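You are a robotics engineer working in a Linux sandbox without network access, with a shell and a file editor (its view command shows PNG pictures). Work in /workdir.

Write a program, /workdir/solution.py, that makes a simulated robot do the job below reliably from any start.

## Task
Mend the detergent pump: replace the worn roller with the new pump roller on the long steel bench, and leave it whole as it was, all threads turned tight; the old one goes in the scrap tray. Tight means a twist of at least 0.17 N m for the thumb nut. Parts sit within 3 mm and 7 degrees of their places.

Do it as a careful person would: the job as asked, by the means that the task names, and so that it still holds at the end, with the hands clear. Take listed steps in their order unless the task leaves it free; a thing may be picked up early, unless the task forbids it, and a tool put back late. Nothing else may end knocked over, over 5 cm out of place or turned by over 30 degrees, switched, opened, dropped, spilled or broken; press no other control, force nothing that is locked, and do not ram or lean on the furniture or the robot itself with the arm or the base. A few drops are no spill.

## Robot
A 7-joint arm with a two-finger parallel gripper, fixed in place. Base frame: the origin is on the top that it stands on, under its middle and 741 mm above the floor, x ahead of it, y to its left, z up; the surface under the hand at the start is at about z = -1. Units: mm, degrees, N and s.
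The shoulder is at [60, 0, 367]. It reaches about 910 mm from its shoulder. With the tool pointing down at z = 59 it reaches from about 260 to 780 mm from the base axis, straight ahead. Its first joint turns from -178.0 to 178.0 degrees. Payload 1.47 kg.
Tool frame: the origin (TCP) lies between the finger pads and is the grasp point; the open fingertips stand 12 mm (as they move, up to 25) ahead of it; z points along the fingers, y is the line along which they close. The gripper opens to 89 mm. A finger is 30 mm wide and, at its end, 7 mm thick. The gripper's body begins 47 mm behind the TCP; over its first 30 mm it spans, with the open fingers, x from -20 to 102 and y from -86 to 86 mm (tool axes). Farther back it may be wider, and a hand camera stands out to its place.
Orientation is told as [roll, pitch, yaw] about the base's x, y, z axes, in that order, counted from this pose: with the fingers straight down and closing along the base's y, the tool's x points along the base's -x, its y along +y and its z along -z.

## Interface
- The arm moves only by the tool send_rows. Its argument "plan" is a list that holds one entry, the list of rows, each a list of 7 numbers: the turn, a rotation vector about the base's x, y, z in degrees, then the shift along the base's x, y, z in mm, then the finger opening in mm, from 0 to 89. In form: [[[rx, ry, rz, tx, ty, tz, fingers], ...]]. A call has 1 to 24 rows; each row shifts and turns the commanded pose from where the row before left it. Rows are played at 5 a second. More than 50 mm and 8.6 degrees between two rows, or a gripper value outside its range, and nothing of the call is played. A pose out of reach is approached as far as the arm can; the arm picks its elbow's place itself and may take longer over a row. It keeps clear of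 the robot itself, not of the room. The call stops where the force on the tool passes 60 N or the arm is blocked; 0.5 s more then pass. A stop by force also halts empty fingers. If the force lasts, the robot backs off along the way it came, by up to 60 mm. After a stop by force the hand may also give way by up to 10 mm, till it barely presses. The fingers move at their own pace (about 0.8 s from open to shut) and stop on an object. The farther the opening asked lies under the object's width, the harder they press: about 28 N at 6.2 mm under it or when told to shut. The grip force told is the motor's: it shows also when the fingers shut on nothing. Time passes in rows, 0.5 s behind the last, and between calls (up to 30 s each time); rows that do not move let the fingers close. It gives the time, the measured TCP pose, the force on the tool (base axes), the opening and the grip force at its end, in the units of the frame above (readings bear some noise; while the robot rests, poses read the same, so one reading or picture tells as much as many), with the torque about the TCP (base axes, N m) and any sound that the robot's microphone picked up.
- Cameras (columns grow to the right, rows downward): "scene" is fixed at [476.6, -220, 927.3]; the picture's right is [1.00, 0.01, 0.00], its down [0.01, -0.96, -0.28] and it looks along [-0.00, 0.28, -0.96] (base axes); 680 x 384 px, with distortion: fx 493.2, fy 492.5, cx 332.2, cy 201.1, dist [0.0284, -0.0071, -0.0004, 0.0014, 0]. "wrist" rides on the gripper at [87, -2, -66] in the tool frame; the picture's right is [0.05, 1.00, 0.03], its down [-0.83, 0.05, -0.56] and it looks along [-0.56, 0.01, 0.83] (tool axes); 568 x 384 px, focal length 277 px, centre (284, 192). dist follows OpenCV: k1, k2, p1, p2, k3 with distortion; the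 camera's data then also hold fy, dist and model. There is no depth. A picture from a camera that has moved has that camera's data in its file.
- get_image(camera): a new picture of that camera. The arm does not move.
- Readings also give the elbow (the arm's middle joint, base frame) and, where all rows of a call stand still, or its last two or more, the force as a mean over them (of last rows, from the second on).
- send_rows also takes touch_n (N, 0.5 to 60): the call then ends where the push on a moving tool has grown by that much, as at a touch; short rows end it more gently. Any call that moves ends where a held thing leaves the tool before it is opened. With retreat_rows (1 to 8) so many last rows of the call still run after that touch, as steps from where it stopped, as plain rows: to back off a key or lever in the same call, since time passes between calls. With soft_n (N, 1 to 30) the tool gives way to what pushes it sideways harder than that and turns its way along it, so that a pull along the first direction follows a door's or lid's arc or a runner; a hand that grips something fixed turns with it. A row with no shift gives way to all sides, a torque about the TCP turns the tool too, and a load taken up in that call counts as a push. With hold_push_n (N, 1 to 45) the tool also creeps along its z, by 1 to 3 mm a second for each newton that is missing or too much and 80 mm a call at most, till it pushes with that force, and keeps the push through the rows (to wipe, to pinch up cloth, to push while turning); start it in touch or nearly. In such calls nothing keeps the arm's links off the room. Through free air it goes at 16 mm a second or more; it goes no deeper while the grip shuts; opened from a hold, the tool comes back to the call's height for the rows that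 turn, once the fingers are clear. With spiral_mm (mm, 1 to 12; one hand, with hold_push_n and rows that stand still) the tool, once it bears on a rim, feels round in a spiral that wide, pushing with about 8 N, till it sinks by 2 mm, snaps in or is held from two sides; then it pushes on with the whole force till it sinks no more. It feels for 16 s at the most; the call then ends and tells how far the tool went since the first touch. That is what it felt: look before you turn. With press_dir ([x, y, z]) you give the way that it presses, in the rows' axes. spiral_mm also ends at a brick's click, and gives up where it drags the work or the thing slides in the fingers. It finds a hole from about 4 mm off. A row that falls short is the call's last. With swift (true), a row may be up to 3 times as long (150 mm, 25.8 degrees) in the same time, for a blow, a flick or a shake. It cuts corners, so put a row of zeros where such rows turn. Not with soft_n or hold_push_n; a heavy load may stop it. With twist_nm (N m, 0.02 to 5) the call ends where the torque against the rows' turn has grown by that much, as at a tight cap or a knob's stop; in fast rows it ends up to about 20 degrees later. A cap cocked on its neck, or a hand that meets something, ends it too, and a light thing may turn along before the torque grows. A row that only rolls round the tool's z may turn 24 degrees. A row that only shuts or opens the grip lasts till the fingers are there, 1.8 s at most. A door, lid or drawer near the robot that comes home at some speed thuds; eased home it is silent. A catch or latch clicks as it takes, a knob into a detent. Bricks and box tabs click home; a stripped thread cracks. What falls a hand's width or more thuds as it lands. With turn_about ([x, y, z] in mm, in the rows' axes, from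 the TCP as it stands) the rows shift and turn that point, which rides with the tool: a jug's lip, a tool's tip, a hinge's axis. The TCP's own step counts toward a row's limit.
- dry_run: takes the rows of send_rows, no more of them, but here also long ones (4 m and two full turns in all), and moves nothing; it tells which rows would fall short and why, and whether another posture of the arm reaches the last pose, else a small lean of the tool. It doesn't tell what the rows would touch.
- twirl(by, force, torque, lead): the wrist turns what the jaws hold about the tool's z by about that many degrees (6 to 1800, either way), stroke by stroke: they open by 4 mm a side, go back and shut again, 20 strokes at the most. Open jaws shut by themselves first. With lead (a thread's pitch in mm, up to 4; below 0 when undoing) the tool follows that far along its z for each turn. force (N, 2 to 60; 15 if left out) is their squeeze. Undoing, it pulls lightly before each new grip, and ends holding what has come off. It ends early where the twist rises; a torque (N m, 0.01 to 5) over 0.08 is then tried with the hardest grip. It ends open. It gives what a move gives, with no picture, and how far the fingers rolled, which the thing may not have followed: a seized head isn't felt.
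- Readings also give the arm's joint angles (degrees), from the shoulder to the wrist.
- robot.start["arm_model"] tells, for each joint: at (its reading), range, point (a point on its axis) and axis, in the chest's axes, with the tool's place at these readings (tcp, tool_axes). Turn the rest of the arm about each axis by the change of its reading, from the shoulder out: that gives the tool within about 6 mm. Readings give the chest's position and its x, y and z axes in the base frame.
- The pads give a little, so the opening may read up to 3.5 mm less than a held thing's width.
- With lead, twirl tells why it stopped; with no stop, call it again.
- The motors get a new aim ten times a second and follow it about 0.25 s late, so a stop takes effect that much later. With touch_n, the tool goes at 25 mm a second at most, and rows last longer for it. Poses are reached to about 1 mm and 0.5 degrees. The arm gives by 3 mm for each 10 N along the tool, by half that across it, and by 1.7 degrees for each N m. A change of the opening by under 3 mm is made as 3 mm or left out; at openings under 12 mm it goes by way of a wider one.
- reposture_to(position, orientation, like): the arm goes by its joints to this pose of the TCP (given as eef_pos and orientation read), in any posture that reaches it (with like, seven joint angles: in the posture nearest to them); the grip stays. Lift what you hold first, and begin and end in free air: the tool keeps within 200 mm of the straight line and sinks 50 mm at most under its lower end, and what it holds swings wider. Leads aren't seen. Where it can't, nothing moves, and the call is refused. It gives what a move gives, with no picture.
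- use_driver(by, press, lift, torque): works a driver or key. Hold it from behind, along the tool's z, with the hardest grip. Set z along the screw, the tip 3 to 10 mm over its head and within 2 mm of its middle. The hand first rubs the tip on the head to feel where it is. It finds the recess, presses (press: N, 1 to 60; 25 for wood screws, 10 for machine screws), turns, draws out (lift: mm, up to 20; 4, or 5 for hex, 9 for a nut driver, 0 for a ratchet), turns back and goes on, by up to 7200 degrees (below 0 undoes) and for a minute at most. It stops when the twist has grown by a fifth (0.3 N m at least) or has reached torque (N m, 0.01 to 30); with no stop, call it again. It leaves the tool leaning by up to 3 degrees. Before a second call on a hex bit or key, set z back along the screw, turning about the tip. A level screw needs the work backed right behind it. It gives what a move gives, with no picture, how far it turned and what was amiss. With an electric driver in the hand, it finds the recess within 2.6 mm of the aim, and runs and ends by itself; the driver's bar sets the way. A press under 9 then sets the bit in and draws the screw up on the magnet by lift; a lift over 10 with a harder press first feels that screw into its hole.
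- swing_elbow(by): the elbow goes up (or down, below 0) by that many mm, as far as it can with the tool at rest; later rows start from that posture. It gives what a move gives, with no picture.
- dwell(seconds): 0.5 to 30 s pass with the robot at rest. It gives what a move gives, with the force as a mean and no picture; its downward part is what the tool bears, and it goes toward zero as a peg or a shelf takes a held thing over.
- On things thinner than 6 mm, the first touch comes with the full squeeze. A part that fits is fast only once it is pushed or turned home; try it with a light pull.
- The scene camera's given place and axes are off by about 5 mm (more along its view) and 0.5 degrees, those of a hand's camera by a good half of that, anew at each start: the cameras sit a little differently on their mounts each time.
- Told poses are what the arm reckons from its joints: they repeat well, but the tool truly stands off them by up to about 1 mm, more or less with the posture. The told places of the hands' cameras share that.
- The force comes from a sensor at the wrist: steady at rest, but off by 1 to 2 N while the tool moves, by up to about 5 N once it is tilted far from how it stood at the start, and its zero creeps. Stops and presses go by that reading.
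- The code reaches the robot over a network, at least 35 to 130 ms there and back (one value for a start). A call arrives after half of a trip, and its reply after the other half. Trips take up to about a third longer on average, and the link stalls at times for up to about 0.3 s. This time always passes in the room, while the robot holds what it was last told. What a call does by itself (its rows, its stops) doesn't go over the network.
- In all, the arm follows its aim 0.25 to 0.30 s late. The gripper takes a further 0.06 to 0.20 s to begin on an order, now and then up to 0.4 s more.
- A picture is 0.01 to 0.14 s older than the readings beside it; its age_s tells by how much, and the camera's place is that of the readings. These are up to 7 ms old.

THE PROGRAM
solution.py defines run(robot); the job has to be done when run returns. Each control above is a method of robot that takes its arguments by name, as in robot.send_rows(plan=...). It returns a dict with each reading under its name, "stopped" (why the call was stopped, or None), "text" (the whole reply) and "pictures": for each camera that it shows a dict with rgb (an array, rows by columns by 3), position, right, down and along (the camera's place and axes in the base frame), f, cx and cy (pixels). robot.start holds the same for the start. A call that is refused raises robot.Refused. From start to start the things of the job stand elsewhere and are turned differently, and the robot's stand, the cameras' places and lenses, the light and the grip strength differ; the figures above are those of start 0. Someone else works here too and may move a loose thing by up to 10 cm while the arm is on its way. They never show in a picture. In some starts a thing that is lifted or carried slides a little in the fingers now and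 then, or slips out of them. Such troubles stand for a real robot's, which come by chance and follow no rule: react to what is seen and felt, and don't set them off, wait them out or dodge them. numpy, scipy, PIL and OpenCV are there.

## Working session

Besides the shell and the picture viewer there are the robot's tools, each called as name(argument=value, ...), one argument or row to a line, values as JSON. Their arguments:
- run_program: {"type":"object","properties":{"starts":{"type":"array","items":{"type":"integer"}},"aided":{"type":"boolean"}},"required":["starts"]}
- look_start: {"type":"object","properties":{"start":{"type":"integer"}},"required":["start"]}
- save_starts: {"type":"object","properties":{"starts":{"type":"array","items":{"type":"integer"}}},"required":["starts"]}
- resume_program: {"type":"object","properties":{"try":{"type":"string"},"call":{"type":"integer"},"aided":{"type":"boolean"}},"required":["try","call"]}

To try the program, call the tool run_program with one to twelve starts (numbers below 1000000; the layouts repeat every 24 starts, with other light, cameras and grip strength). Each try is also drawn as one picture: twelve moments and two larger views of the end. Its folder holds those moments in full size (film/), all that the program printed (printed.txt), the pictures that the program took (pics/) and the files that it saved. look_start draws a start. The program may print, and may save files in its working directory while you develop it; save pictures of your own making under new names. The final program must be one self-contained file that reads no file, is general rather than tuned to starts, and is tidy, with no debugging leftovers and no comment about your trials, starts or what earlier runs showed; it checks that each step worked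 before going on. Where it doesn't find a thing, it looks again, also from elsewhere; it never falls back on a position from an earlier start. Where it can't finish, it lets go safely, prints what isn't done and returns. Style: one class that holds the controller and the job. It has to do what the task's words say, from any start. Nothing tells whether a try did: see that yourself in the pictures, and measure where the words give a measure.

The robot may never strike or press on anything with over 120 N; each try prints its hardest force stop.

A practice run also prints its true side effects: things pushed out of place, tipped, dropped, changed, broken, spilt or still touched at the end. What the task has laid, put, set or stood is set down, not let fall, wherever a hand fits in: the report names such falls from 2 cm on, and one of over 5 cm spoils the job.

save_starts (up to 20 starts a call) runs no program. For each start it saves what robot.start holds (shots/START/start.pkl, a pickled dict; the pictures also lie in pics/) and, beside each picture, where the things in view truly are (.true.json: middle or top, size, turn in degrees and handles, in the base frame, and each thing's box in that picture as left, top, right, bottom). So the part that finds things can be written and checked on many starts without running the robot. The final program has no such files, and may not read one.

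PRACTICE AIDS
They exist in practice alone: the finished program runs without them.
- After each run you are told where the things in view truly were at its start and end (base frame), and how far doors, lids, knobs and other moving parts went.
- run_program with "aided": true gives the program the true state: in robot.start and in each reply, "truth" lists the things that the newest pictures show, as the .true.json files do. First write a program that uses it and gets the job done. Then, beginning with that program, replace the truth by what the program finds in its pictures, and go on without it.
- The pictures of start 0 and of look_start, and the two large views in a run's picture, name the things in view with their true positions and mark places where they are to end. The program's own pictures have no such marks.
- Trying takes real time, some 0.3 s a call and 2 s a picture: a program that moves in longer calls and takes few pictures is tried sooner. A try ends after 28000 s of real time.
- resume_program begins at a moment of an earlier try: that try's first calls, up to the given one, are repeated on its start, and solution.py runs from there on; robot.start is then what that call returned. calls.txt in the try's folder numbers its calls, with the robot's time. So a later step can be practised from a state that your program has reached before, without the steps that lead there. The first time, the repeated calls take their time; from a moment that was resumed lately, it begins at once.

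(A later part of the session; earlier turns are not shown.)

```bash
cd /workdir; ls; ls runs | tail -20; wc -l dev/p*.py; cat dev/p0_head.py dev/p9_job.py
```

```text
dev
pics
runs
shots
solution.py
start0
008_start21
008_start28
008_start33
008_start5
009_start33
010_start16
010_start18
010_start20
010_start33
010_start4
010_start5
011_start0
012_start1
012_start16
012_start2
012_start20
012_start22
012_start3
012_start4
012_start9
   42 dev/p0_head.py
  116 dev/p1_camera.py
  146 dev/p2_edges.py
  107 dev/p3_models.py
   68 dev/p4_find.py
   53 dev/p5_map.py
  142 dev/p6_arm.py
  108 dev/p7_pump.py
  122 dev/p8_room.py
  356 dev/p9_job.py
 1260 total
"""Replaces the worn roller of the detergent pump.

The pump is opened (thumb nuts, cover, retainer), the worn roller goes to the scrap tray, the
new one onto its pin, and the pump is closed and tightened. Parts are found by fitting their
outlines to the hand camera's pictures. Units: mm, degrees, N, N m.
"""
from types import SimpleNamespace

import cv2
import numpy as np
from scipy import ndimage
from scipy.spatial.transform import Rotation as Rot

UP = np.array([0.0, 0.0, 1.0])
FINGERS_DOWN = np.diag([-1.0, 1.0, -1.0])
LIGHT, BLUE = 0, 1

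# The pump at its nominal size, from the bench under its rotor; x runs through the studs.
BASE_LOW, BASE_HIGH, NOZZLE_Y = (-74.6, -63.0, -10.0), (74.6, 55.4, 43.0), -78.0
WELL_RADIUS, WELL_TOP = 39.6, 53.3
STUD_X, STUD_TOP, PITCH, THREAD = 59.6, 100.5, 0.8, 4.4
POST_RADIUS, POST_TOP = 7.6, 88.8
PIN_CIRCLE, PIN_ANGLES, PIN_TOP = 23.1, (90.0, 210.0, 330.0), 75.5
ROLLER_TOP, ROLLER_RADIUS, ROLLER_HEIGHT, ROLLER_BORE = 69.1, 9.6, 23.0, 3.15
HUB_TOP, HUB_RADIUS, HUB_HEIGHT, RETAINER_HEIGHT, EYE_RADIUS, EYE_BORE = 85.6, 7.5, 12.55, 16.5, 7.1, 3.45
KNOB_TOP, KNOB_RADIUS, KNOB_HEIGHT = 110.1, 9.5, 16.0
COVER_RADIUS, COVER_HEIGHT, EAR_RADIUS, EAR_BORE = 47.4, 67.8, 10.7, 3.85
NUT_TOP, NUT_RADIUS, NUT_HEAD, NUT_HEIGHT, NUT_BORE = 113.3, 12.3, 12.9, 19.5, 3.3
TRAY_HALF, TRAY_HEIGHT, TRAY_FLOOR = (40.0, 45.0), 28.0, 4.0

# The arm: the wrist lies inward of the TCP and behind it, and keeps within a span of the shoulder.
SHOULDER = np.array([60.0, 0.0, 367.0])
WRIST_INWARD, WRIST_BEHIND, WRIST_SPAN = 76.0, 247.0, 628.0
NEAREST, WIDEST_SWING, WRIST_RANGE = 270.0, 97.0, 145.0

BENCH_GUESS = -5.0
HIGH, SURVEY_HEIGHT = 335.0, 400.0
BARE = -100.0
LEVELS = np.arange(-10.0, 300.0, 10.0)
TIGHT = 0.27
TRIES = 2
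CELL, PRESS = 3.0, 3.8

    # ------------------------------------------------------------ finding loose things

    def see_tray(self, views, centre):
        for place in colour_spots(views, "red", np.append(centre[:2], self.origin[2] + 20), 330, 42)[:2]:
            def scene(x):
                top = np.append(x[:2], self.origin[2] + TRAY_HEIGHT)
                return [(view, placed(tray_outline, view, top, rz(x[2]), x[3])) for view in views[::3]]

            fits = [fit(scene, [*place[:2], yaw, 1], [8, 8, 15, 0.02], (9, 6, 3, 2)) for yaw in range(0, 180, 30)]
            x, shares = max(fits, key=lambda found: np.mean(found[1]))
            log('tray', x, np.array(shares))
            if np.mean(shares) > 0.55:
                self.tray = np.append(x[:2], self.origin[2] + TRAY_FLOOR), x[2]
                self.chart()
                return True
        return False

    def fit_part(self, part, views, top, yaw, spans):
        def scene(x):
            return [(view, placed(part.outline, view, np.append(x[:2], top[2]), rz(x[2]), self.scale))
                    for view in views]

        x, shares = fit(scene, [*top[:2], yaw], [5, 5, 8 if part.period else 1e-3], spans)
        return float(np.median(shares)), np.append(x[:2], top[2]), x[2]

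    def see_part(self, part, views, centre, half):
        """Searches the pictures for a part that stands on the bench."""
        level = np.append(centre[:2], self.origin[2] + part.height * self.scale)
        for top in colour_spots(views, part.colour, level, half, part.radius)[:8]:
            if any(other is not part and other.where == "bench" and apart(other.top, top) < 12 for other in self.parts):
                continue
            share, top, yaw = max((self.fit_part(part, views, top, yaw, (4, 3, 2))
                                   for yaw in range(0, max(part.period, 1), 12)), key=lambda found: found[0])
            log('see', part.name, share, top, yaw)
            if share > 0.6:
                part.where, part.top, part.yaw = "bench", top, yaw
                self.relief[self.cells_near(top, part.radius + 12) & (self.relief < 60)] = BARE
                self.chart()
                return True
        return False

    def search(self, seen, centre, name):
        """Looks round a place from above, from ever more sides, until seen(views) holds."""
        views = []
        for turn, distance in ((0, -30), (70, 0), (-70, 0), (-130, 120), (-50, 150), (50, 150), (130, 120)):
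            heading = azimuth(centre) + turn
            self.fly(centre + rz(heading) @ [distance, 0, 0], heading)
            views.append(self.look())
            if seen(views[-1:]) or (len(views) > 2 and seen(views)):
                return
        raise RuntimeError(f"the {name} was not found")

    def find_worn_seat(self):
        """Tells the worn roller from the white ones by its colour."""
        for heading in (0, 60, -60):
            self.travel(self.on_pump(rz(heading) @ [-35, 0, NUT_TOP + 35]), self.yaw + heading)
            view = self.look()
            if not self.follow_pump(view):
                continue
            seats = [pin_place(angle, ROLLER_TOP) for angle in PIN_ANGLES]
            rings = [rim(self.on_pump(seat), 6.8, LIGHT, 0)[:, :3] for seat in seats]
            blues = np.array([np.median(sample(view["rgb"], project(view, ring))[:, 2]) for ring in rings])
            log('blues', blues)
            if blues.min() < 0.75 * np.median(blues):
                self.worn.seat = self.new.seat = seats[blues.argmin()]
                return
        raise RuntimeError("no roller looks worn")

    # ------------------------------------------------------------ taking and putting

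    def grip_point(self, part):
        """Where a gripped part's top lies in the tool frame."""
        return np.array([0.0, 0.0, fingertip(2 * part.radius) - part.depth * self.scale])

    def gape(self, part):
        return 2 * part.radius * self.scale + 11

    def holds(self, part):
        return abs(self.reading["opening"] - 2 * part.radius * self.scale) < 4.0

    def grip(self, part):
        self.play(self.rest(1, 0.0))
        if not self.holds(part):
            self.play(self.rest(1, self.gape(part)))
            raise RuntimeError(f"the fingers did not close on the {part.name}")

    def let_go(self, where):
        part, self.held = self.held, None
        part.where, part.top, part.yaw = where, self.position + self.axes @ self.offset, self.heading + self.twist
        self.play(self.rest(1, self.gape(part)))
        self.go(self.aim + 32 * UP, step=12.0)
        self.chart()

    def over_seat(self, part, heading=None):
        """Hovers over a part's seat, clear of the studs, and looks where the pump is."""
        hang = part.height * self.scale - part.depth if self.held else 0
        for _ in range(2):
            above = self.on_pump([*part.seat[:2], max(STUD_TOP, part.seat[2])]) + (37 + hang) * UP
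            self.travel(above, self.yaw if heading is None else heading, self.tilt if self.held else 0.0)
            view = self.look()
            if self.follow_pump(view):
                return view
            self.find_pump()
            self.chart()
        raise RuntimeError("the pump could not be made out")

    def over_part(self, part):
        """Hovers over a part on the bench, turned so that the hand has room, and looks where it is."""
        for _ in range(4):
            if part.where == "lost":
                centre = self.origin if part.top is None else part.top
                self.search(lambda views: self.see_part(part, views, centre, 300), centre, part.name)
            part.where, part.spot = "lost", None
            self.chart()
            _, heading, lean = self.best_pose(part.top, self.grip_point(part), part.yaw if part.period else self.yaw,
                                              opening=self.gape(part))
            self.jaws = self.gape(part) + 16
            self.travel(part.top + 26 * UP - tool_axes(heading, lean) @ self.grip_point(part), heading, lean)
            share, top, yaw = self.fit_part(part, [self.look()], part.top, part.yaw, (8, 5, 3, 2))
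            log('over', part.name, share, top - part.top, yaw - part.yaw)
            if share > 0.5:
                part.where, part.top, part.yaw = "bench", top, yaw
                return
        raise RuntimeError(f"the {part.name} could not be made out")

    def close_in(self, part):
        """Brings the open fingers round a part."""
        self.jaws = self.gape(part) + 16
        if part.where == "pump":
            self.over_seat(part)
            part.top, part.yaw = self.on_pump(part.seat + part.proud * UP), self.yaw
        else:
            self.over_part(part)
        self.play(self.rest(1, self.gape(part)))
        self.approach(self.grip_point(part), part.top, (17, 5, 0))

    def note_grip(self, part):
        self.held, part.where = part, "hand"
        self.offset = self.axes.T @ (part.top - self.position) * [1, 0, 1]
        self.tilt, self.twist = self.lean, part.yaw - self.heading

    def take(self, part):
        self.close_in(part)
        self.grip(part)
        seated = part.where == "pump"
        self.note_grip(part)
        self.check_grip(self.look())
        if self.play(self.line((part.entry + 5 if seated else 10) * UP, 2.5), touch_n=30.0):
            raise RuntimeError(f"the {part.name} does not come up")
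        self.chart()

    def check_grip(self, view):
        """Sees how the held part sits in the fingers."""
        part = self.held
        if not self.holds(part):
            raise RuntimeError(f"the {part.name} is no longer held")

        def scene(x):
            axes = self.axes @ tool_axes(0, x[3]).T @ rz(x[4])
            return [(view, placed(part.outline, view, self.position + self.axes @ x[:3], axes, self.scale))]

        x, shares = fit(scene, [*self.offset, self.tilt, self.twist], [2, 1, 2, 3, 3 if part.period else 1e-3], (8, 5, 3, 2))
        log('grip', part.name, shares[0], self.offset, 'free', x[:3] - self.offset, x[3] - self.tilt, x[4] - self.twist)
        x, shares = fit(scene, [*self.offset, self.tilt, self.twist], [2, 1, 0.01, 0.01, 3 if part.period else 1e-3], (5, 3, 2))
        log('     bound', shares[0], x[:2] - self.offset[:2], x[4] - self.twist)
        self.offset, self.twist = x[:3], x[4]

    def set_down(self, top, heading, lean, clear):
        """Lowers the held part until it stands with its top at that place."""
        self.travel(top + clear * UP - tool_axes(heading, lean) @ self.offset, heading, lean)
        self.approach(self.offset, top, (8,), touch=3.0)
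        touched = self.lower(16)
        log('set', self.held.name, self.position + self.axes @ self.offset - top)
        if not (touched and self.holds(self.held)):
            raise RuntimeError(f"the {self.held.name} did not come to stand")

    def park(self, part):
        top, yaw = part.spot
        self.set_down(top, yaw - self.twist if part.period else yaw, self.tilt, 35)
        self.let_go("bench")

    def scrap(self, part):
        """Stands a part in the tray, after a last look at where the tray is."""
        for _ in range(4):
            if self.tray is None:
                self.search(lambda views: self.see_tray(views, self.origin), self.origin, "scrap tray")
            middle = self.tray[0]
            tops = ground_grid(middle, 7, 7, middle[2] + part.height * self.scale).reshape(-1, 3)
            top, heading, lean = self.best_pose(tops, self.offset, azimuth(middle), opening=self.gape(part))
            self.travel(within_reach(middle + rz(heading) @ [-50, 0, 190]), heading)
            if not self.see_tray([self.look()], middle):
                self.tray = None
            elif apart(self.tray[0], middle) < 5:
                self.set_down(top, heading, lean, 40)
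                self.let_go("tray")
                return
        raise RuntimeError("the scrap tray could not be made out")

    def seat(self, part, rest=0.0):
        """Feeds the held part onto its pins or stud until it lies that high over its seat."""
        heading = self.yaw - (wrap(self.twist, part.period) if part.period else 0)
        self.check_grip(self.over_seat(part, heading))
        if part.period:
            self.go(heading=self.heading - wrap(bearing(self.axes[:, 1]) + 90 + self.twist - self.yaw, part.period))
        home, entry = self.on_pump(part.seat), part.entry * self.scale
        self.approach(self.offset, home, (entry + 14, entry + 7))
        for nudge in [0 * UP] + [rz(angle) @ [radius, 0, 0] for radius in (1.2, 2.2) for angle in range(0, 360, 60)]:
            self.approach(self.offset, home + nudge, (entry + 3,))
            self.lower(entry + 6 - rest)
            error = self.position + self.axes @ self.offset - home
            log('seat', part.name, error, np.array(self.reading['wrist_force']))
            if error[2] > rest + 1.0:
                self.lower(error[2] - rest + 5, touch=14.0 if error[2] < entry - 3 else 6.0)
                error = self.position + self.axes @ self.offset - home
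                log('pushed', error, np.array(self.reading['wrist_force']))
            if not self.holds(part):
                break
            if error[2] < rest + 1.3:
                return error[2]
            self.go(self.aim + (entry + 6 - error[2]) * UP, step=4.0)
        raise RuntimeError(f"the {part.name} did not go into its place")

    def put_back(self, part):
        self.seat(part)
        self.let_go("pump")
        share, top, yaw = self.fit_part(part, [self.over_seat(part)], self.on_pump(part.seat), self.yaw, (4, 2))
        log('in place', part.name, share, top - self.on_pump(part.seat), yaw - self.yaw)

    # ------------------------------------------------------------ the thumb nuts

    def regrip(self, nut, heading):
        """Opens, swings back to that heading and grips the nut again, true to its stud."""
        def miss():
            return self.on_pump(nut.seat) + nut.proud * UP - self.position - self.axes @ self.grip_point(nut)

        self.jaws = self.gape(nut) - 2
        if self.play(self.rest() + self.roll(self.turn_to(self.aim, heading), (miss() + self.position - self.aim)[2])):
            raise RuntimeError("the hand could not swing back")
        if np.linalg.norm(miss()) > 0.8:
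            self.go(self.aim + 0.8 * miss())
        self.grip(nut)

    def unscrew(self, nut):
        self.close_in(nut)
        low, high = self.free_arc(self.aim)
        turned = 0.0
        while turned < 360 * (THREAD / PITCH + 5):
            self.regrip(nut, low)
            rise = min(PITCH * (high - low) / 360, THREAD + 0.2 - nut.proud)
            if turned:
                stopped = self.play(self.roll(high - low, rise))
            else:
                stopped = self.play(self.line(-PRESS * UP, 2.0) + self.roll(40, step=8.0)
                                    + self.roll(high - low - 40, PRESS + rise))
            if stopped:
                raise RuntimeError("a thumb nut does not turn")
            turned += high - low
            nut.proud += rise
            if nut.proud > THREAD:
                start = self.aim
                if not self.play(self.line(7 * UP, 0.7), touch_n=3.0):
                    log('off after', turned)
                    nut.top = self.position + self.axes @ self.grip_point(nut)
                    self.note_grip(nut)
                    self.chart()
                    self.check_grip(self.look())
                    return
                self.go(start)
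        raise RuntimeError("a thumb nut does not come off")

    def tighten(self, nut, high):
        """Turns a nut slowly, pressing the pump down, until it is tight; tells the twist reached."""
        self.regrip(nut, high)
        self.play(self.line(-PRESS * UP, 2.0) + self.rest(2))
        twists = []
        while len(twists) < 14 and max(twists, default=0) < TIGHT:
            self.play(self.roll(-3.0, step=1.5))
            twists.append(self.reading["ft_torque"][2])
        log('tighten', np.array(twists), self.reading['wrist_force'])
        self.play(self.line(PRESS * UP, 4.0))
        return max(twists)

    def screw(self, nut):
        nut.proud = self.seat(nut, THREAD + 0.3)
        low, high = self.free_arc(self.aim)
        self.held, nut.where = None, "pump"
        turned = 0.0
        while turned < 360 * (THREAD / PITCH + 4):
            angle = -self.turn_to(self.aim, low)
            press, step = (PRESS, 11.0) if turned + angle > 360 * 4.4 else (0.7, 23.5)
            feed = min(PITCH * angle / 360, nut.proud)
            self.play(self.line(-press * UP, 2.0))
            stopped = self.play(self.roll(-angle, -feed, step), twist_nm=0.08)
            turned += angle + self.turn_to(self.aim, low)
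            nut.proud -= feed
            if stopped:
                log('twist stop after', turned)
                if self.tighten(nut, high - 60) >= TIGHT:
                    break
            self.regrip(nut, high)
        else:
            raise RuntimeError("a thumb nut does not get tight")
        nut.proud = 0.0
        self.play(self.rest(1, self.gape(nut)))
        self.go(self.aim + 25 * UP, step=12.0)
        self.play(self.rest(1, 0.0))
        self.lower(20)
        log('nut top', self.position - fingertip(0) * UP - self.on_pump(nut.seat))
        self.go(self.aim + 25 * UP, step=12.0)

    # ------------------------------------------------------------ the job

    def recover(self):
        """Gets the hand clear after a mishap, and notes a part that has left it."""
        self.play(self.rest(2))
        part = self.held
        if part and not self.holds(part):
            part.where, part.top, self.held = "lost", self.position + self.axes @ self.offset, None
            self.jaws = self.gape(part)
        self.go(self.aim + 35 * UP, step=10.0)
        self.chart()
        t = self.robot.get_image(camera='scene').get('truth', [])
        trace(self, None, None)
        log('truth', [(x['name'], x.get('centre'), x.get('tilt')) for x in (t['things'] if isinstance(t, dict) else t) if part and part.name.split()[-1] in x['name']])
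        self.look()

    def move(self, part, put):
        """Takes a part and puts it where it is to go, starting afresh after each mishap."""
        for tries_left in reversed(range(TRIES)):
            try:
                if self.held is not part:
                    (self.unscrew if part.where == "pump" and part.name == "thumb nut" else self.take)(part)
                return put(part)
            except RuntimeError as trouble:
                log('MISHAP', part.name, str(trouble), self.position, self.reading['opening'])
                if not tries_left:
                    raise
                self.recover()

    def run(self):
        self.survey()
        np.savez_compressed('map.npz', h=self.heights, yaw=self.yaw)
        for part in (*self.nuts, self.cover, self.retainer):
            self.move(part, self.park)
        self.find_worn_seat()
        self.move(self.worn, self.scrap)
        for part in (self.new, self.retainer, self.cover):
            self.move(part, self.put_back)
        for nut in self.nuts[::-1]:
            self.move(nut, self.screw)
        self.fly(self.origin, self.yaw)


def run(robot):
    PumpRepair(robot).run()
```

```bash
cd /workdir; cat dev/p6_arm.py dev/p8_room.py dev/log.py
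```

```text
class PumpRepair:
    """The arm's controller and the job."""

    def __init__(self, robot):
        self.robot = robot
        self.reading = robot.start
        self.aim, self.aim_axes = self.position, self.axes
        self.jaws = float(robot.start["opening"])
        self.fix = np.zeros(6)
        self.origin, self.yaw, self.scale = None, 0.0, 1.0
        self.grid = self.relief = self.room = self.tray = self.held = None
        self.offset, self.tilt, self.twist = np.zeros(3), 0.0, 0.0
        self.nuts = [make_part("thumb nut", nut_outline, "black", NUT_RADIUS, NUT_HEIGHT, np.array([x, 0, NUT_TOP]),
                               STUD_TOP + NUT_HEIGHT - NUT_TOP) for x in (STUD_X, -STUD_X)]
        self.cover = make_part("cover", cover_outline, "black", KNOB_RADIUS, COVER_HEIGHT, KNOB_TOP * UP,
                               STUD_TOP - POST_TOP, period=180,
                               discs=[(0, 0, COVER_RADIUS), (STUD_X, 0, EAR_RADIUS), (-STUD_X, 0, EAR_RADIUS)])
        self.retainer = make_part("retainer", retainer_outline, "orange", HUB_RADIUS, RETAINER_HEIGHT, HUB_TOP * UP,
                                  PIN_TOP - ROLLER_TOP, depth=10.0, period=120,
                                  discs=[(*pin_place(angle, 0)[:2], EYE_RADIUS) for angle in PIN_ANGLES])
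        self.worn, self.new = (make_part(name, roller_outline, colour, ROLLER_RADIUS, ROLLER_HEIGHT, None,
                                         PIN_TOP + ROLLER_HEIGHT - ROLLER_TOP)
                               for name, colour in (("worn roller", "orange"), ("new roller", "white")))
        self.new.where = "lost"
        self.parts = [self.cover, self.retainer, *self.nuts, self.worn, self.new]

    # ------------------------------------------------------------ readings and motion

    @property
    def position(self):
        return np.array(self.reading["eef_pos"], float)

    @property
    def axes(self):
        return Rot.from_euler("xyz", self.reading["orientation"], degrees=True).as_matrix() @ FINGERS_DOWN

    @property
    def heading(self):
        return bearing(self.aim_axes[:, 1]) + 90

    @property
    def lean(self):
        return float(np.degrees(np.arcsin(self.aim_axes[2, 0])))

    def easy_heading(self, place):
        """The heading at which the last joint would be in the middle of its range there."""
        return self.heading + self.reading["joint angles"][6] + wrap(azimuth(place) - azimuth(self.position))

    def turn_to(self, place, heading):
        """The turn to that heading which keeps the last joint within its range."""
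        easy = self.easy_heading(place)
        return easy + wrap(heading - easy) - self.heading

    def play(self, rows, **options):
        """Plays rows of (turn, shift, opening) and tells why they were stopped, if they were."""
        rows = np.array(rows, float)
        rows[:, :6] = np.diff(np.round(np.cumsum(rows[:, :6], 0), 1), axis=0, prepend=0)
        for part in np.array_split(rows, (len(rows) + 23) // 24):
            self.reading = self.robot.send_rows(plan=[part.tolist()], **options)
            self.jaws = float(part[-1, 6])
            travel = part[:, 3:6].sum(0)
            trace(self, part, options)
            if self.reading["stopped"]:
                if "touch_n" in options and not part[:, :3].any():
                    self.aim = self.aim + unit(travel) * (unit(travel) @ (self.position - self.aim))
                else:
                    self.aim, self.aim_axes = self.position, self.axes
                return self.reading["stopped"]
            self.aim = self.aim + travel
            for turn in part[:, :3]:
                self.aim_axes = rotation(turn) @ self.aim_axes
        return None

    def rest(self, count=1, opening=None):
        return [[0, 0, 0, 0, 0, 0, self.jaws if opening is None else opening]] * count

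    def line(self, shift, step):
        count = max(1, int(np.ceil(np.linalg.norm(shift) / step)))
        return [[0, 0, 0, *(np.asarray(shift) / count), self.jaws]] * count

    def roll(self, angle, rise=0.0, step=23.5):
        """Rows that roll the tool about its own axis, anticlockwise from above."""
        count = max(1, int(np.ceil(abs(angle) / step)))
        back = -self.aim_axes[:, 2]
        return [[*(back * angle / count), *(back * rise / count), self.jaws]] * count

    def go(self, place=None, heading=None, lean=None, step=35.0):
        """Moves through free air in a straight line."""
        place = self.aim if place is None else np.array(place, float)
        heading = self.heading if heading is None else heading
        goal = tool_axes(heading, self.lean if lean is None else lean)
        turn = self.turn_to(place, heading)
        tip = Rot.from_matrix((rz(turn) @ self.aim_axes).T @ goal).as_rotvec(degrees=True)
        count = 1 + int(max(np.linalg.norm(place - self.aim) / step, np.hypot(turn, np.linalg.norm(tip)) / 8.0))
        stages = [rz(turn * t) @ self.aim_axes @ rotation(tip * t) for t in np.linspace(0, 1, count + 1)]
        stopped = self.play([[*Rot.from_matrix(b @ a.T).as_rotvec(degrees=True), *((place - self.aim) / count),
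                              self.jaws] for a, b in zip(stages, stages[1:])])
        if stopped or np.linalg.norm(self.position - place) > 6:
            raise RuntimeError(f"the arm did not get where it should ({stopped})")

    def rise(self, height, step=35.0):
        if self.aim[2] < height - 1:
            self.go([*self.aim[:2], height], step=step)

    def fly(self, place, heading, height=HIGH):
        """Goes round the base above everything on the bench, as near to the place as is easy."""
        goal = within_reach(np.array([*place[:2], height]))
        if self.aim[2] < HIGH - 1:
            above = np.array([*self.aim[:2], HIGH])
            self.go(above if reaches(above, self.heading, self.lean) else within_reach(above))
        start, swing = azimuth(self.aim), azimuth(goal) - azimuth(self.aim)
        radii = apart(self.aim, SHOULDER), apart(goal, SHOULDER)
        legs = int(abs(swing) // 35) + 1 + (abs(start) > WIDEST_SWING + 1)
        for leg in range(1, legs):
            radius = np.interp(leg, (0, legs), radii)
            self.go(SHOULDER + rz(start + swing * leg / legs) @ [radius, 0, height - SHOULDER[2]],
                    self.heading + swing / legs, step=48.0)
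        self.go(goal, heading, 0.0, step=48.0)

    def approach(self, point, target, heights, touch=6.0):
        """Brings a point of the tool down over a target in legs that each undo the last one's error."""
        for height in heights:
            shift = target + height * UP - (self.position + self.axes @ point)
            if self.play(self.line(shift, 5.0), touch_n=touch):
                raise RuntimeError("something is in the way")

    def lower(self, depth, touch=3.0, step=1.2):
        """Goes down until something bears the tool; true if it does."""
        return bool(self.play(self.line(-depth * UP, step), touch_n=touch))

    def look(self):
        self.play(self.rest())
        view = make_view(self.robot.get_image(camera="wrist")["pictures"]["wrist"], self.fix)
        view["hidden"] = finger_mask(view, self.position, self.axes, self.reading["opening"])
        trace(self, None, None)
        return view

    def overview(self):
        trace(self, None, None)
        return make_view(self.robot.get_image(camera="scene")["pictures"]["scene"])

    # ------------------------------------------------------------ room to move

    def pump_cells(self, margin):
        x, y, _ = np.moveaxis((self.grid - self.origin) @ rz(self.yaw) / self.scale, 2, 0)
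        return (np.abs(x) < BASE_HIGH[0] + margin) & (y < BASE_HIGH[1] + margin) & (y > NOZZLE_Y - margin)

    def cells_near(self, place, radius):
        return np.linalg.norm(self.grid[..., :2] - place[:2], axis=2) < radius

    def map_bench(self, views):
        self.grid = ground_grid(self.origin, 420, CELL, self.origin[2])
        self.relief = relief([corrected(view, self.fix) for view in views], self.grid)
        self.relief[self.pump_cells(12)] = BARE
        self.chart()

    def chart(self):
        """Works out, for each level, how far each cell is from whatever reaches that high."""
        heights = self.relief.copy()

        def stamp(cells, height):
            heights[cells] = np.maximum(heights[cells], height)

        stamp(self.pump_cells(0), BASE_HIGH[2] * self.scale)
        for x, radius, top in ((0, COVER_RADIUS, KNOB_TOP - KNOB_HEIGHT), (0, KNOB_RADIUS, KNOB_TOP),
                               (STUD_X, NUT_RADIUS, NUT_TOP), (-STUD_X, NUT_RADIUS, NUT_TOP)):
            if self.cover.where != "pump":
                top = STUD_TOP if x else HUB_TOP
            stamp(self.cells_near(self.on_pump([x, 0, 0]), radius * self.scale), top * self.scale)
        if self.tray is not None:
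            across = np.abs((self.grid - self.tray[0]) @ rz(self.tray[1]))[..., :2]
            heights[np.all(across - 10 < TRAY_HALF, 2) & (heights < 80) & ~self.pump_cells(0)] = BARE
            stamp(np.all(across < TRAY_HALF, 2) & np.any(across + 5 > TRAY_HALF, 2), TRAY_HEIGHT)
        for part in self.parts:
            if part.where == "bench" or (part.spot is not None and part is not self.held):
                place, yaw = (part.top, part.yaw) if part.where == "bench" else part.spot
                for x, y, radius in part.discs:
                    stamp(self.cells_near(place + rz(yaw) @ [x, y, 0], radius), part.height)
        self.room = []
        for level in LEVELS:
            taken = ndimage.binary_fill_holes(heights >= level) if level > 45 else heights >= level
            taken[0, 0] = True
            self.room.append(CELL * (ndimage.distance_transform_edt(~taken) - ndimage.distance_transform_edt(taken)))
        self.room = np.minimum.accumulate(np.array(self.room)[::-1])[::-1]
        self.heights = heights

    def clearance(self, places, heading, lean=0.0, load=None, opening=None):
        """The room left round the hand, the wrist and a carried part, for each place of the TCP."""
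        places, axes = np.atleast_2d(places), tool_axes(heading, lean)
        discs = hand_discs(self.jaws if opening is None else opening)
        discs[:, :3] = discs[:, :3] @ axes.T
        load = load or self.held
        if load:
            yaw = heading + (self.twist if load is self.held else 0)
            foot = axes @ self.grip_point(load) - load.height * self.scale * UP
            discs = np.vstack([discs, [(*(foot + rz(yaw) @ [x, y, 0]), r) for x, y, r in load.discs]])
        inward = unit((SHOULDER - places) * [1, 1, 0])[:, None]
        wrist = inward * [[70], [160]] + axes @ [0, 0, -WRIST_BEHIND] + np.outer([-52, -17], UP)
        points = places[:, None] + np.concatenate([np.tile(discs[:, :3], (len(places), 1, 1)), wrist], 1)
        level = np.clip((points[..., 2] - self.origin[2] - 4 - LEVELS[0]) // 10, 0, len(LEVELS) - 1).astype(int)
        cell = np.clip(np.round((points[..., :2] - self.grid[0, 0, :2]) / CELL), 0, len(self.grid) - 1).astype(int)
        return np.min(self.room[level, cell[..., 1], cell[..., 0]] - [*discs[:, 3], 58, 58], 1)

    def best_pose(self, tops, point, liked, costs=0.0, headings=None, leans=range(0, 33, 4), **hand):
        """Of the ways to bring a point of the tool to one of these places, the one with the most room."""
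        tops, poses = np.atleast_2d(tops), []
        easy = np.array([self.easy_heading(top) for top in tops])
        for heading in liked + np.arange(-180, 180, 10) if headings is None else headings:
            open_to = np.abs(wrap(heading - easy)) < WRIST_RANGE
            for lean in leans:
                places = tops - tool_axes(heading, lean) @ point
                usable = open_to & reaches(places, heading, lean)
                if usable.any():
                    room = self.clearance(places, heading, lean, **hand)
                    merit = np.minimum(room, 12) + 0.3 * np.minimum(room, 35) - costs - 1e3 * ~usable
                    merit -= 0.03 * abs(wrap(heading - liked)) + 0.25 * abs(lean)
                    best = merit.argmax()
                    poses.append((merit[best], room[best], tops[best], heading, lean))
                    open_to &= ~usable
        if not poses:
            raise RuntimeError("a place is out of reach")
        _, room, *pose = max(poses, key=lambda pose: pose[0])
        log('pose room', room, rz(-self.yaw) @ (pose[0] - self.origin), wrap(pose[1] - self.yaw), pose[2])
        return pose

    def free_arc(self, place):
        """The widest range of headings through which the hand can turn there."""
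        headings = self.easy_heading(place) + np.arange(-129, 130, 6)
        room = np.array([self.clearance(place + 35 * UP, heading)[0] for heading in headings])
        runs = ndimage.label(room >= min(12, np.percentile(room, 50)))[0]
        arc = headings[runs == np.bincount(runs)[1:].argmax() + 1]
        log('arc', arc[-1] - arc[0], room.min())
        return arc[0], arc[-1]

    def travel(self, place, heading, lean=0.0):
        """Goes to a pose by the lowest way that is clear: up, across and down."""
        place = np.array(place, float)
        turn, stages = self.turn_to(place, heading), np.linspace(0, 1, 25)
        for height in np.arange(max(self.aim[2], place[2]), HIGH + 80, 8.0):
            way = [np.append(self.aim[:2] + t * (place - self.aim)[:2], height) for t in stages]
            if height > HIGH or all(self.clearance(point, self.heading + t * turn, self.lean + t * (lean - self.lean)) > 8
                                    for point, t in zip(way, stages)):
                break
        if height > self.aim[2] + 1:
            self.go(way[0] if reaches(way[0], self.heading, self.lean, 10) else within_reach(way[0]))
        self.go(way[-1] if reaches(way[-1], heading, lean, 10) else within_reach(way[-1]), heading, lean)
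        if np.linalg.norm(place - self.aim) > 1:
            self.go(place)

    def reserve(self, part):
        """Picks a free spot of the bench, near the pump, where a part can wait."""
        part.spot = None
        self.chart()
        tops = ground_grid(self.origin, 240, 8.0, self.origin[2] + part.height * self.scale).reshape(-1, 3)
        tops = tops[[apart(top, self.origin) < 240 and apart(within_reach(top), top) < 0.1 for top in tops]]
        costs = 0.1 * np.linalg.norm((tops - self.origin)[:, :2], axis=1)
        if self.new.where == "bench":
            costs += 0.3 * np.maximum(part.discs[:, 2].max() + 60 - np.linalg.norm((tops - self.new.top)[:, :2], axis=1), 0)
        top, heading, _ = self.best_pose(tops, self.grip_point(part), self.yaw, costs, leans=[0], load=part,
                                         opening=self.gape(part))
        part.spot = top, heading + (self.twist if part is self.held else 0)
        self.chart()


def log(*a):
    f = lambda v: np.round(v, 2).tolist() if isinstance(v, (np.ndarray, float, np.floating)) else v
    for name in ('log.txt', 'trace.txt'):
        with open(name, 'a') as o:
            print(*[f(v) for v in a], f'@{CALLS[0]}', file=o)


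CALLS = [0]


def trace(j, part, options):
    CALLS[0] += 1
    r = j.reading
    with open('trace.txt', 'a') as o:
        if part is None:
            print(CALLS[0], 'pic', r['eef_pos'], r['orientation'], r['opening'], file=o)
        else:
            print(CALLS[0], f"t{r['time']:.0f} n{len(part)}", np.round(part[:, 2:6].sum(0), 1).tolist(), round(part[-1, 6]), options or '', '>',
                  r['eef_pos'], 'e', np.round(j.position - j.aim - part[:, 3:6].sum(0), 1).tolist(), 'o', r['orientation'], 'F', r['wrist_force'], 'T', r['ft_torque'][2],
                  'g', r['opening'], 'j', round(r['joint angles'][6]), (r['stopped'] or '')[:70], file=o)
```

```bash
cd /workdir; for s in 4 9; do echo == $s; grep -v "^follow\|^pose room\|^     bound" runs/012_start$s/log.txt | tail -42 | cut -c1-220; done
```

```text
== 4
see cover 0.29 [111.82, 464.77, 59.32] 91.22 @326
see cover 0.28 [97.13, 490.77, 59.32] 86.0 @326
see cover 0.1 [22.63, 684.85, 59.32] 109.38 @326
see cover 0.35 [5.71, 321.83, 59.32] 152.84 @329
see cover 0.61 [253.53, 492.89, 59.32] 48.72 @329
over cover 0.62 [0.6, -0.13, 0.0] 0.3 @333
grip cover 0.7 [-0.15, 0.0, 12.98] free [0.4, 0.04, -0.07] 0.02 -0.03 @340
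pump [0.85, 0.45, 0.77] [100.6, 468.16] 73.98 @345
grip cover 0.66 [0.16, 0.03, 12.98] free [-0.72, 0.1, 0.32] 0.15 -0.2 @345
seat cover [-0.31, 0.98, 0.42] [0.2, 0.2, 0.0] @350
pump [0.61, 0.67] [100.23, 468.76] 73.72 @356
in place cover 0.63 [-0.43, -0.07, 0.0] -0.05 @356
over thumb nut 0.97 [0.74, 0.78, 0.0] -0.0 @360
grip thumb nut 0.9 [0.07, -0.0, 12.67] free [0.64, -0.05, -1.1] -0.02 -0.0 @367
pump [0.53, 0.84] [100.07, 468.15] 74.55 @372
grip thumb nut 0.64 [-0.76, -0.17, 12.67] free [1.01, 0.12, -0.71] -0.05 -0.0 @372
seat thumb nut [-0.63, -2.7, 3.76] [-0.3, -1.6, -1.7] @376
arc 258.0 24.0 @376
twist stop after 2620.7 @428
tighten [0.17, 0.12, 0.18, 0.26, 0.32] [1.7, -5.9, 12.4] @436
nut top [-0.03, -0.55, -1.47] @441
over thumb nut 0.97 [0.68, 1.42, 0.0] 0.0 @446
grip thumb nut 0.9 [0.01, 0.0, 12.26] free [0.21, -0.03, -0.29] -0.97 -0.0 @453
pump [0.61, 0.58, 0.24] [100.87, 468.38] 73.83 @458
grip thumb nut 0.81 [-0.13, -0.04, 12.26] free [-0.15, -0.16, 0.04] -0.49 0.0 @458
seat thumb nut [-0.06, -0.27, 6.47] [-1.1, 3.2, -3.1] @462
pushed [0.34, -0.17, 6.47] [-0.3, 0.5, 0.2] @463
seat thumb nut [0.96, 0.22, 7.17] [0.0, 2.3, -1.4] @466
pushed [0.96, 0.32, 7.17] [-0.1, 0.9, 0.2] @467
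seat thumb nut [0.94, 0.63, 7.07] [-0.3, 0.6, 0.0] @470
pushed [0.94, 0.63, 7.07] [-0.1, 0.4, 0.1] @471
seat thumb nut [0.44, 1.73, 7.77] [0.1, 0.9, -0.2] @474
pushed [0.24, 1.73, 7.77] [0.7, 1.5, 0.3] @475
MISHAP thumb nut something is in the way [116.4, 525.3, 125.3] 23.5 @477
truth [('thumb nut', [85.0, 416.0, 92.0], 0), ('thumb nut', [116.0, 525.0, 136.0], 5)] @480
pump [0.63, 0.56, 0.44] [100.72, 471.49] 74.6 @486
grip thumb nut 0.68 [-0.24, -0.2, 12.26] free [1.87, 0.52, 1.73] -0.41 0.0 @486
seat thumb nut [0.22, -0.49, 9.37] [0.0, 0.6, 0.0] @490
pushed [0.44, 1.45, 8.98] [0.5, 4.2, -2.2] @491
seat thumb nut [0.7, 0.52, 10.57] [-0.5, 2.1, 0.5] @494
pushed [0.6, 0.52, 10.57] [-0.2, 1.6, 0.3] @495
MISHAP thumb nut something is in the way [115.3, 523.8, 127.1] 23.5 @497
== 9
see thumb nut 1.0 [253.34, 386.85, 19.17] 0.0 @344
over thumb nut 1.0 [-0.09, -0.74, 0.0] 0.0 @348
grip thumb nut 0.85 [-0.04, -0.0, 11.63] free [0.35, -0.12, -0.49] -0.67 -0.0 @355
pump [0.8, 1.0] [112.68, 641.51] 56.71 @360
grip thumb nut 0.8 [-0.18, -0.16, 11.63] free [0.15, -0.01, -0.43] -0.45 -0.0 @360
seat thumb nut [-0.38, -0.29, 6.55] [0.0, 0.1, 0.6] @364
pushed [-0.38, -0.29, 6.55] [0.0, 0.0, 0.8] @365
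seat thumb nut [1.02, 0.51, 8.05] [-0.2, -0.6, 0.5] @368
pushed [1.02, 0.51, 8.05] [-0.3, -0.5, 0.9] @369
seat thumb nut [1.41, -0.21, 8.05] [0.9, -6.0, 0.3] @372
pushed [1.39, -0.23, 8.05] [0.7, -6.3, 0.3] @373
seat thumb nut [-1.67, 1.9, 8.15] [-0.2, -0.5, 0.2] @376
pushed [-1.67, 1.9, 8.15] [0.1, -0.5, 0.3] @377
seat thumb nut [-1.6, 0.35, 9.55] [-0.3, 0.3, 0.8] @380
pushed [-1.53, 0.34, 9.55] [-0.4, 0.1, 1.0] @381
MISHAP thumb nut something is in the way [77.3, 589.4, 138.9] 26.0 @383
truth [('thumb nut', [78.0, 588.0, 148.0], 3), ('thumb nut', [130.0, 498.0, 9.0], 0)] @386
pump [0.86, 0.9] [111.29, 639.15] 55.9 @392
grip thumb nut 0.79 [-0.45, -0.16, 11.63] free [0.91, -0.3, 1.55] -0.74 0.0 @392
seat thumb nut [-0.25, 0.04, 11.05] [0.1, -0.2, 0.6] @396
pushed [-0.25, 0.14, 11.05] [0.3, -0.2, 0.6] @397
seat thumb nut [1.65, 0.44, 11.15] [0.3, -0.2, 1.0] @400
pushed [1.65, 0.34, 11.15] [0.1, -0.3, 0.7] @401
seat thumb nut [0.73, 1.98, 11.16] [1.3, 2.9, -0.2] @404
pushed [0.71, 1.99, 11.16] [1.6, 3.1, 0.4] @405
seat thumb nut [0.55, 1.39, 10.96] [1.4, 2.5, 0.0] @408
pushed [0.55, 1.39, 10.96] [1.7, 2.7, 0.4] @409
seat thumb nut [-0.04, 0.66, 11.86] [2.3, 2.3, 0.5] @412
pushed [-0.04, 0.76, 11.86] [2.3, 2.7, 0.4] @413
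seat thumb nut [-0.12, 0.62, 11.97] [0.7, 0.9, 1.0] @416
pushed [-0.02, 0.92, 11.67] [0.7, 0.5, 0.9] @417
seat thumb nut [0.03, 0.33, 11.78] [-0.2, 4.5, -0.1] @420
pushed [0.1, 0.37, 11.79] [-0.4, 4.4, -0.1] @421
seat thumb nut [0.09, 0.42, 11.68] [0.2, 1.7, 1.0] @424
pushed [0.19, 0.62, 11.48] [0.2, 1.3, 0.5] @425
seat thumb nut [0.61, 1.81, 10.98] [0.2, -0.8, 0.7] @428
pushed [0.81, 1.61, 10.98] [0.0, -0.4, 0.9] @429
seat thumb nut [0.31, 1.71, 10.68] [0.9, -0.3, 1.0] @432
pushed [0.31, 1.81, 10.68] [1.0, -0.7, 1.0] @433
seat thumb nut [0.29, 1.28, 10.8] [1.1, -0.2, 0.5] @436
pushed [0.29, 1.48, 10.7] [0.7, -0.3, 0.9] @437
MISHAP thumb nut the arm did not get where it should (None) [76.2, 587.3, 140.7] 25.7 @438
```

```bash
cd /workdir; cat dev/p7_pump.py; cat dev/tr.sh; cat dev/ed.py
```

```text
    # ------------------------------------------------------------ the pump

    def on_pump(self, point):
        return self.origin + self.scale * rz(self.yaw) @ np.asarray(point, float)

    def pump_models(self):
        """Outlines of the pump and of the parts that show on it now."""
        models = [base_outline]
        models += [moved(nut_outline, nut.seat + nut.proud * UP) for nut in self.nuts if nut.where == "pump"]
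        if self.cover.where == "pump":
            return models + [moved(knob_outline, self.cover.seat)]
        if self.retainer.where == "pump":
            return models + [posts_outline, moved(retainer_outline, self.retainer.seat)]
        seats = [pin_place(angle, ROLLER_TOP) for angle in PIN_ANGLES]
        return models + [posts_outline] + [moved(roller_outline, seat) for seat in seats
                                           if "pump" in (self.worn.where, self.new.where)
                                           or apart(seat, self.worn.seat) > 1]

    def fit_pump(self, view, spans=(6, 4, 2, 2)):
        """Follows the pump's place on the bench; tells how well the picture bears it out."""
        def scene(x):
            return [(view, placed(model, view, x[:3], rz(x[3]), x[4])) for model in models]

        models, known = self.pump_models(), self.room is not None
        spread = [10, 10, 0.01, 5, 1e-4] if known else [10, 10, 5, 5, 0.03]
        x, shares = fit(scene, [*self.origin, self.yaw, self.scale], spread, spans)
        log('pump', np.array(shares), x[:2], x[3])
        return float(np.mean(shares)), x[:3], x[3], x[4]

    def follow_pump(self, view):
        share, *pose = self.fit_pump(view)
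        if share > 0.4:
            self.origin, self.yaw, self.scale = pose
        return share > 0.4

    def calibrate(self, views, spans, knob_top=None):
        """Fits the closed pump's place and size and the hand camera's mounting error."""
        def scene(x):
            models = [base_outline, moved(knob_outline, self.cover.seat),
                      *(moved(nut_outline, nut.seat + proud * UP) for nut, proud in zip(self.nuts, x[5:7]))]
            return [(view, placed(model, view, x[:3] - x[4] * KNOB_TOP * UP, rz(x[3]), x[4]))
                    for view in (corrected(v, x[7:]) for v in views) for model in models]

        guess = np.array([*self.on_pump(KNOB_TOP * UP), self.yaw, self.scale, 0.7, 0.7, *self.fix])
        prior = np.array([*guess[:2], BENCH_GUESS + KNOB_TOP, self.yaw, 1.0, 0.7, 0.7, *np.zeros(6)])
        spread = np.array([10, 10, 6, 5, 0.03, 0.8, 0.8, 2, 2, 4, 0.3, 0.3, 0.3])
        if knob_top is not None:
            guess[7:10] += views[0]["axes"] @ UP * (knob_top - guess[2])
            guess[2], prior[2], spread[2] = knob_top, knob_top, 0.01
        x, shares = fit(scene, guess, spread, spans, prior)
        if np.mean(shares) < 0.5:
            raise RuntimeError("the pictures of the pump do not agree")
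        self.origin, self.yaw, self.scale, self.fix = x[:3] - x[4] * KNOB_TOP * UP, x[3], x[4], x[7:]
        self.nuts[0].proud, self.nuts[1].proud = x[5:7]
        log('closed', float(np.mean(shares)), self.origin, self.yaw, str(round(self.scale, 4)), self.fix, x[5:7])

    def spot_pump(self, place):
        """Looks at a place from above; true if the pump is there."""
        self.fly(place, azimuth(place))
        view, before, trials = self.look(), (self.origin, self.yaw), []
        for _, origin, yaw in pump_candidates(view, self.aim, 330)[:2]:
            for flip in (0, 180):
                self.origin = origin if before[0] is None else np.append(origin[:2], before[0][2])
                self.yaw = yaw + flip
                trials.append(self.fit_pump(view, (10, 8, 5, 3, 2)))
        self.origin, self.yaw = before
        share, *pose = max(trials, key=lambda trial: trial[0], default=(0,))
        if share > 0.5:
            self.origin, self.yaw, self.scale = pose
        return share > 0.5

    def find_pump(self):
        for swing in (0, 40, 80, -40, -80):
            places = [origin for _, origin, _ in pump_candidates(self.overview(), (0, 0), 800)[:2]]
            if any(self.spot_pump(place) for place in places + [rz(swing) @ [600, 0, 0]]):
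                return
        raise RuntimeError("the pump was not found")

    def survey(self):
        """Measures the pump from all sides and by touch, and maps what stands around it."""
        self.jaws, self.room = 89.0, None
        self.find_pump()
        far, near, middle = [], [], self.on_pump([0, -60, 0])
        for turn, distance in ((-20, 0), (-70, 20), (-135, 40), (-130, 170), (-95, 160), (-55, 170), (-15, 150),
                               (25, 160), (65, 150), (105, 130), (135, 150), (125, -20), (70, -20)):
            heading = azimuth(middle) + turn
            self.fly(middle + rz(heading) @ [distance, 0, 0], heading, SURVEY_HEIGHT)
            far.append(self.look())
        self.calibrate(far[::2], (6, 4, 2))
        self.map_bench(far)
        above = self.on_pump((NUT_TOP + 45) * UP)
        for heading in np.linspace(*self.free_arc(above), 4)[::-1]:
            self.travel(above, heading)
            near.append(self.look())
        self.calibrate(near + far[::4], (6, 4, 2))
        self.jaws = 0.0
        self.go(self.on_pump(KNOB_TOP * UP) + 42 * UP, self.yaw)
        if not self.lower(34, 2.5, 1.5):
            raise RuntimeError("the cover's knob was not felt where it was seen")
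        knob_top = self.position[2] - fingertip(0)
        self.rise(self.aim[2] + 30)
        self.calibrate(near + far[::4], (3, 2, 2), knob_top)
        far = [corrected(view, self.fix) for view in far]
        self.see_tray(far, self.origin)
        self.see_part(self.new, far, self.origin, 330)
        for part in (self.cover, self.retainer, *self.nuts):
            self.reserve(part)
# tr.sh run from to
awk -v a=$2 -v b=$3 '($1+0)>=a && ($1+0)<=b' /workdir/runs/$1/trace.txt | sed "s/, / /g; s/{'touch_n': /T/; s/{'twist_nm': /W/; s/}//; s/stopped in row/ST/; s/: the force on the tool changed.*/ touch/; s/\.0\b//g" | cut -c1-190
def sub(name,old,new,count=1):
    import glob
    p=glob.glob(f'/workdir/dev/{name}_*.py')[0]; s=open(p).read()
    assert old in s,(name,old); assert count!=1 or s.count(old)==1,(name,old,s.count(old))
    open(p,'w').write(s.replace(old,new))
def redo(name,func,new):
    import glob,re
    p=glob.glob(f'/workdir/dev/{name}_*.py')[0]; s=open(p).read()
    m=re.search(r'^( *)def '+func+r'\(',s,re.M); ind=len(m.group(1)); rest=s[m.end():]
    e=re.search(r'\n+(?=^ {0,%d}\S)'%ind,rest,re.M); end=m.end()+(e.start() if e else len(rest.rstrip('\n')))
    open(p,'w').write(s[:m.start()]+new.strip('\n')+s[end:])
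```

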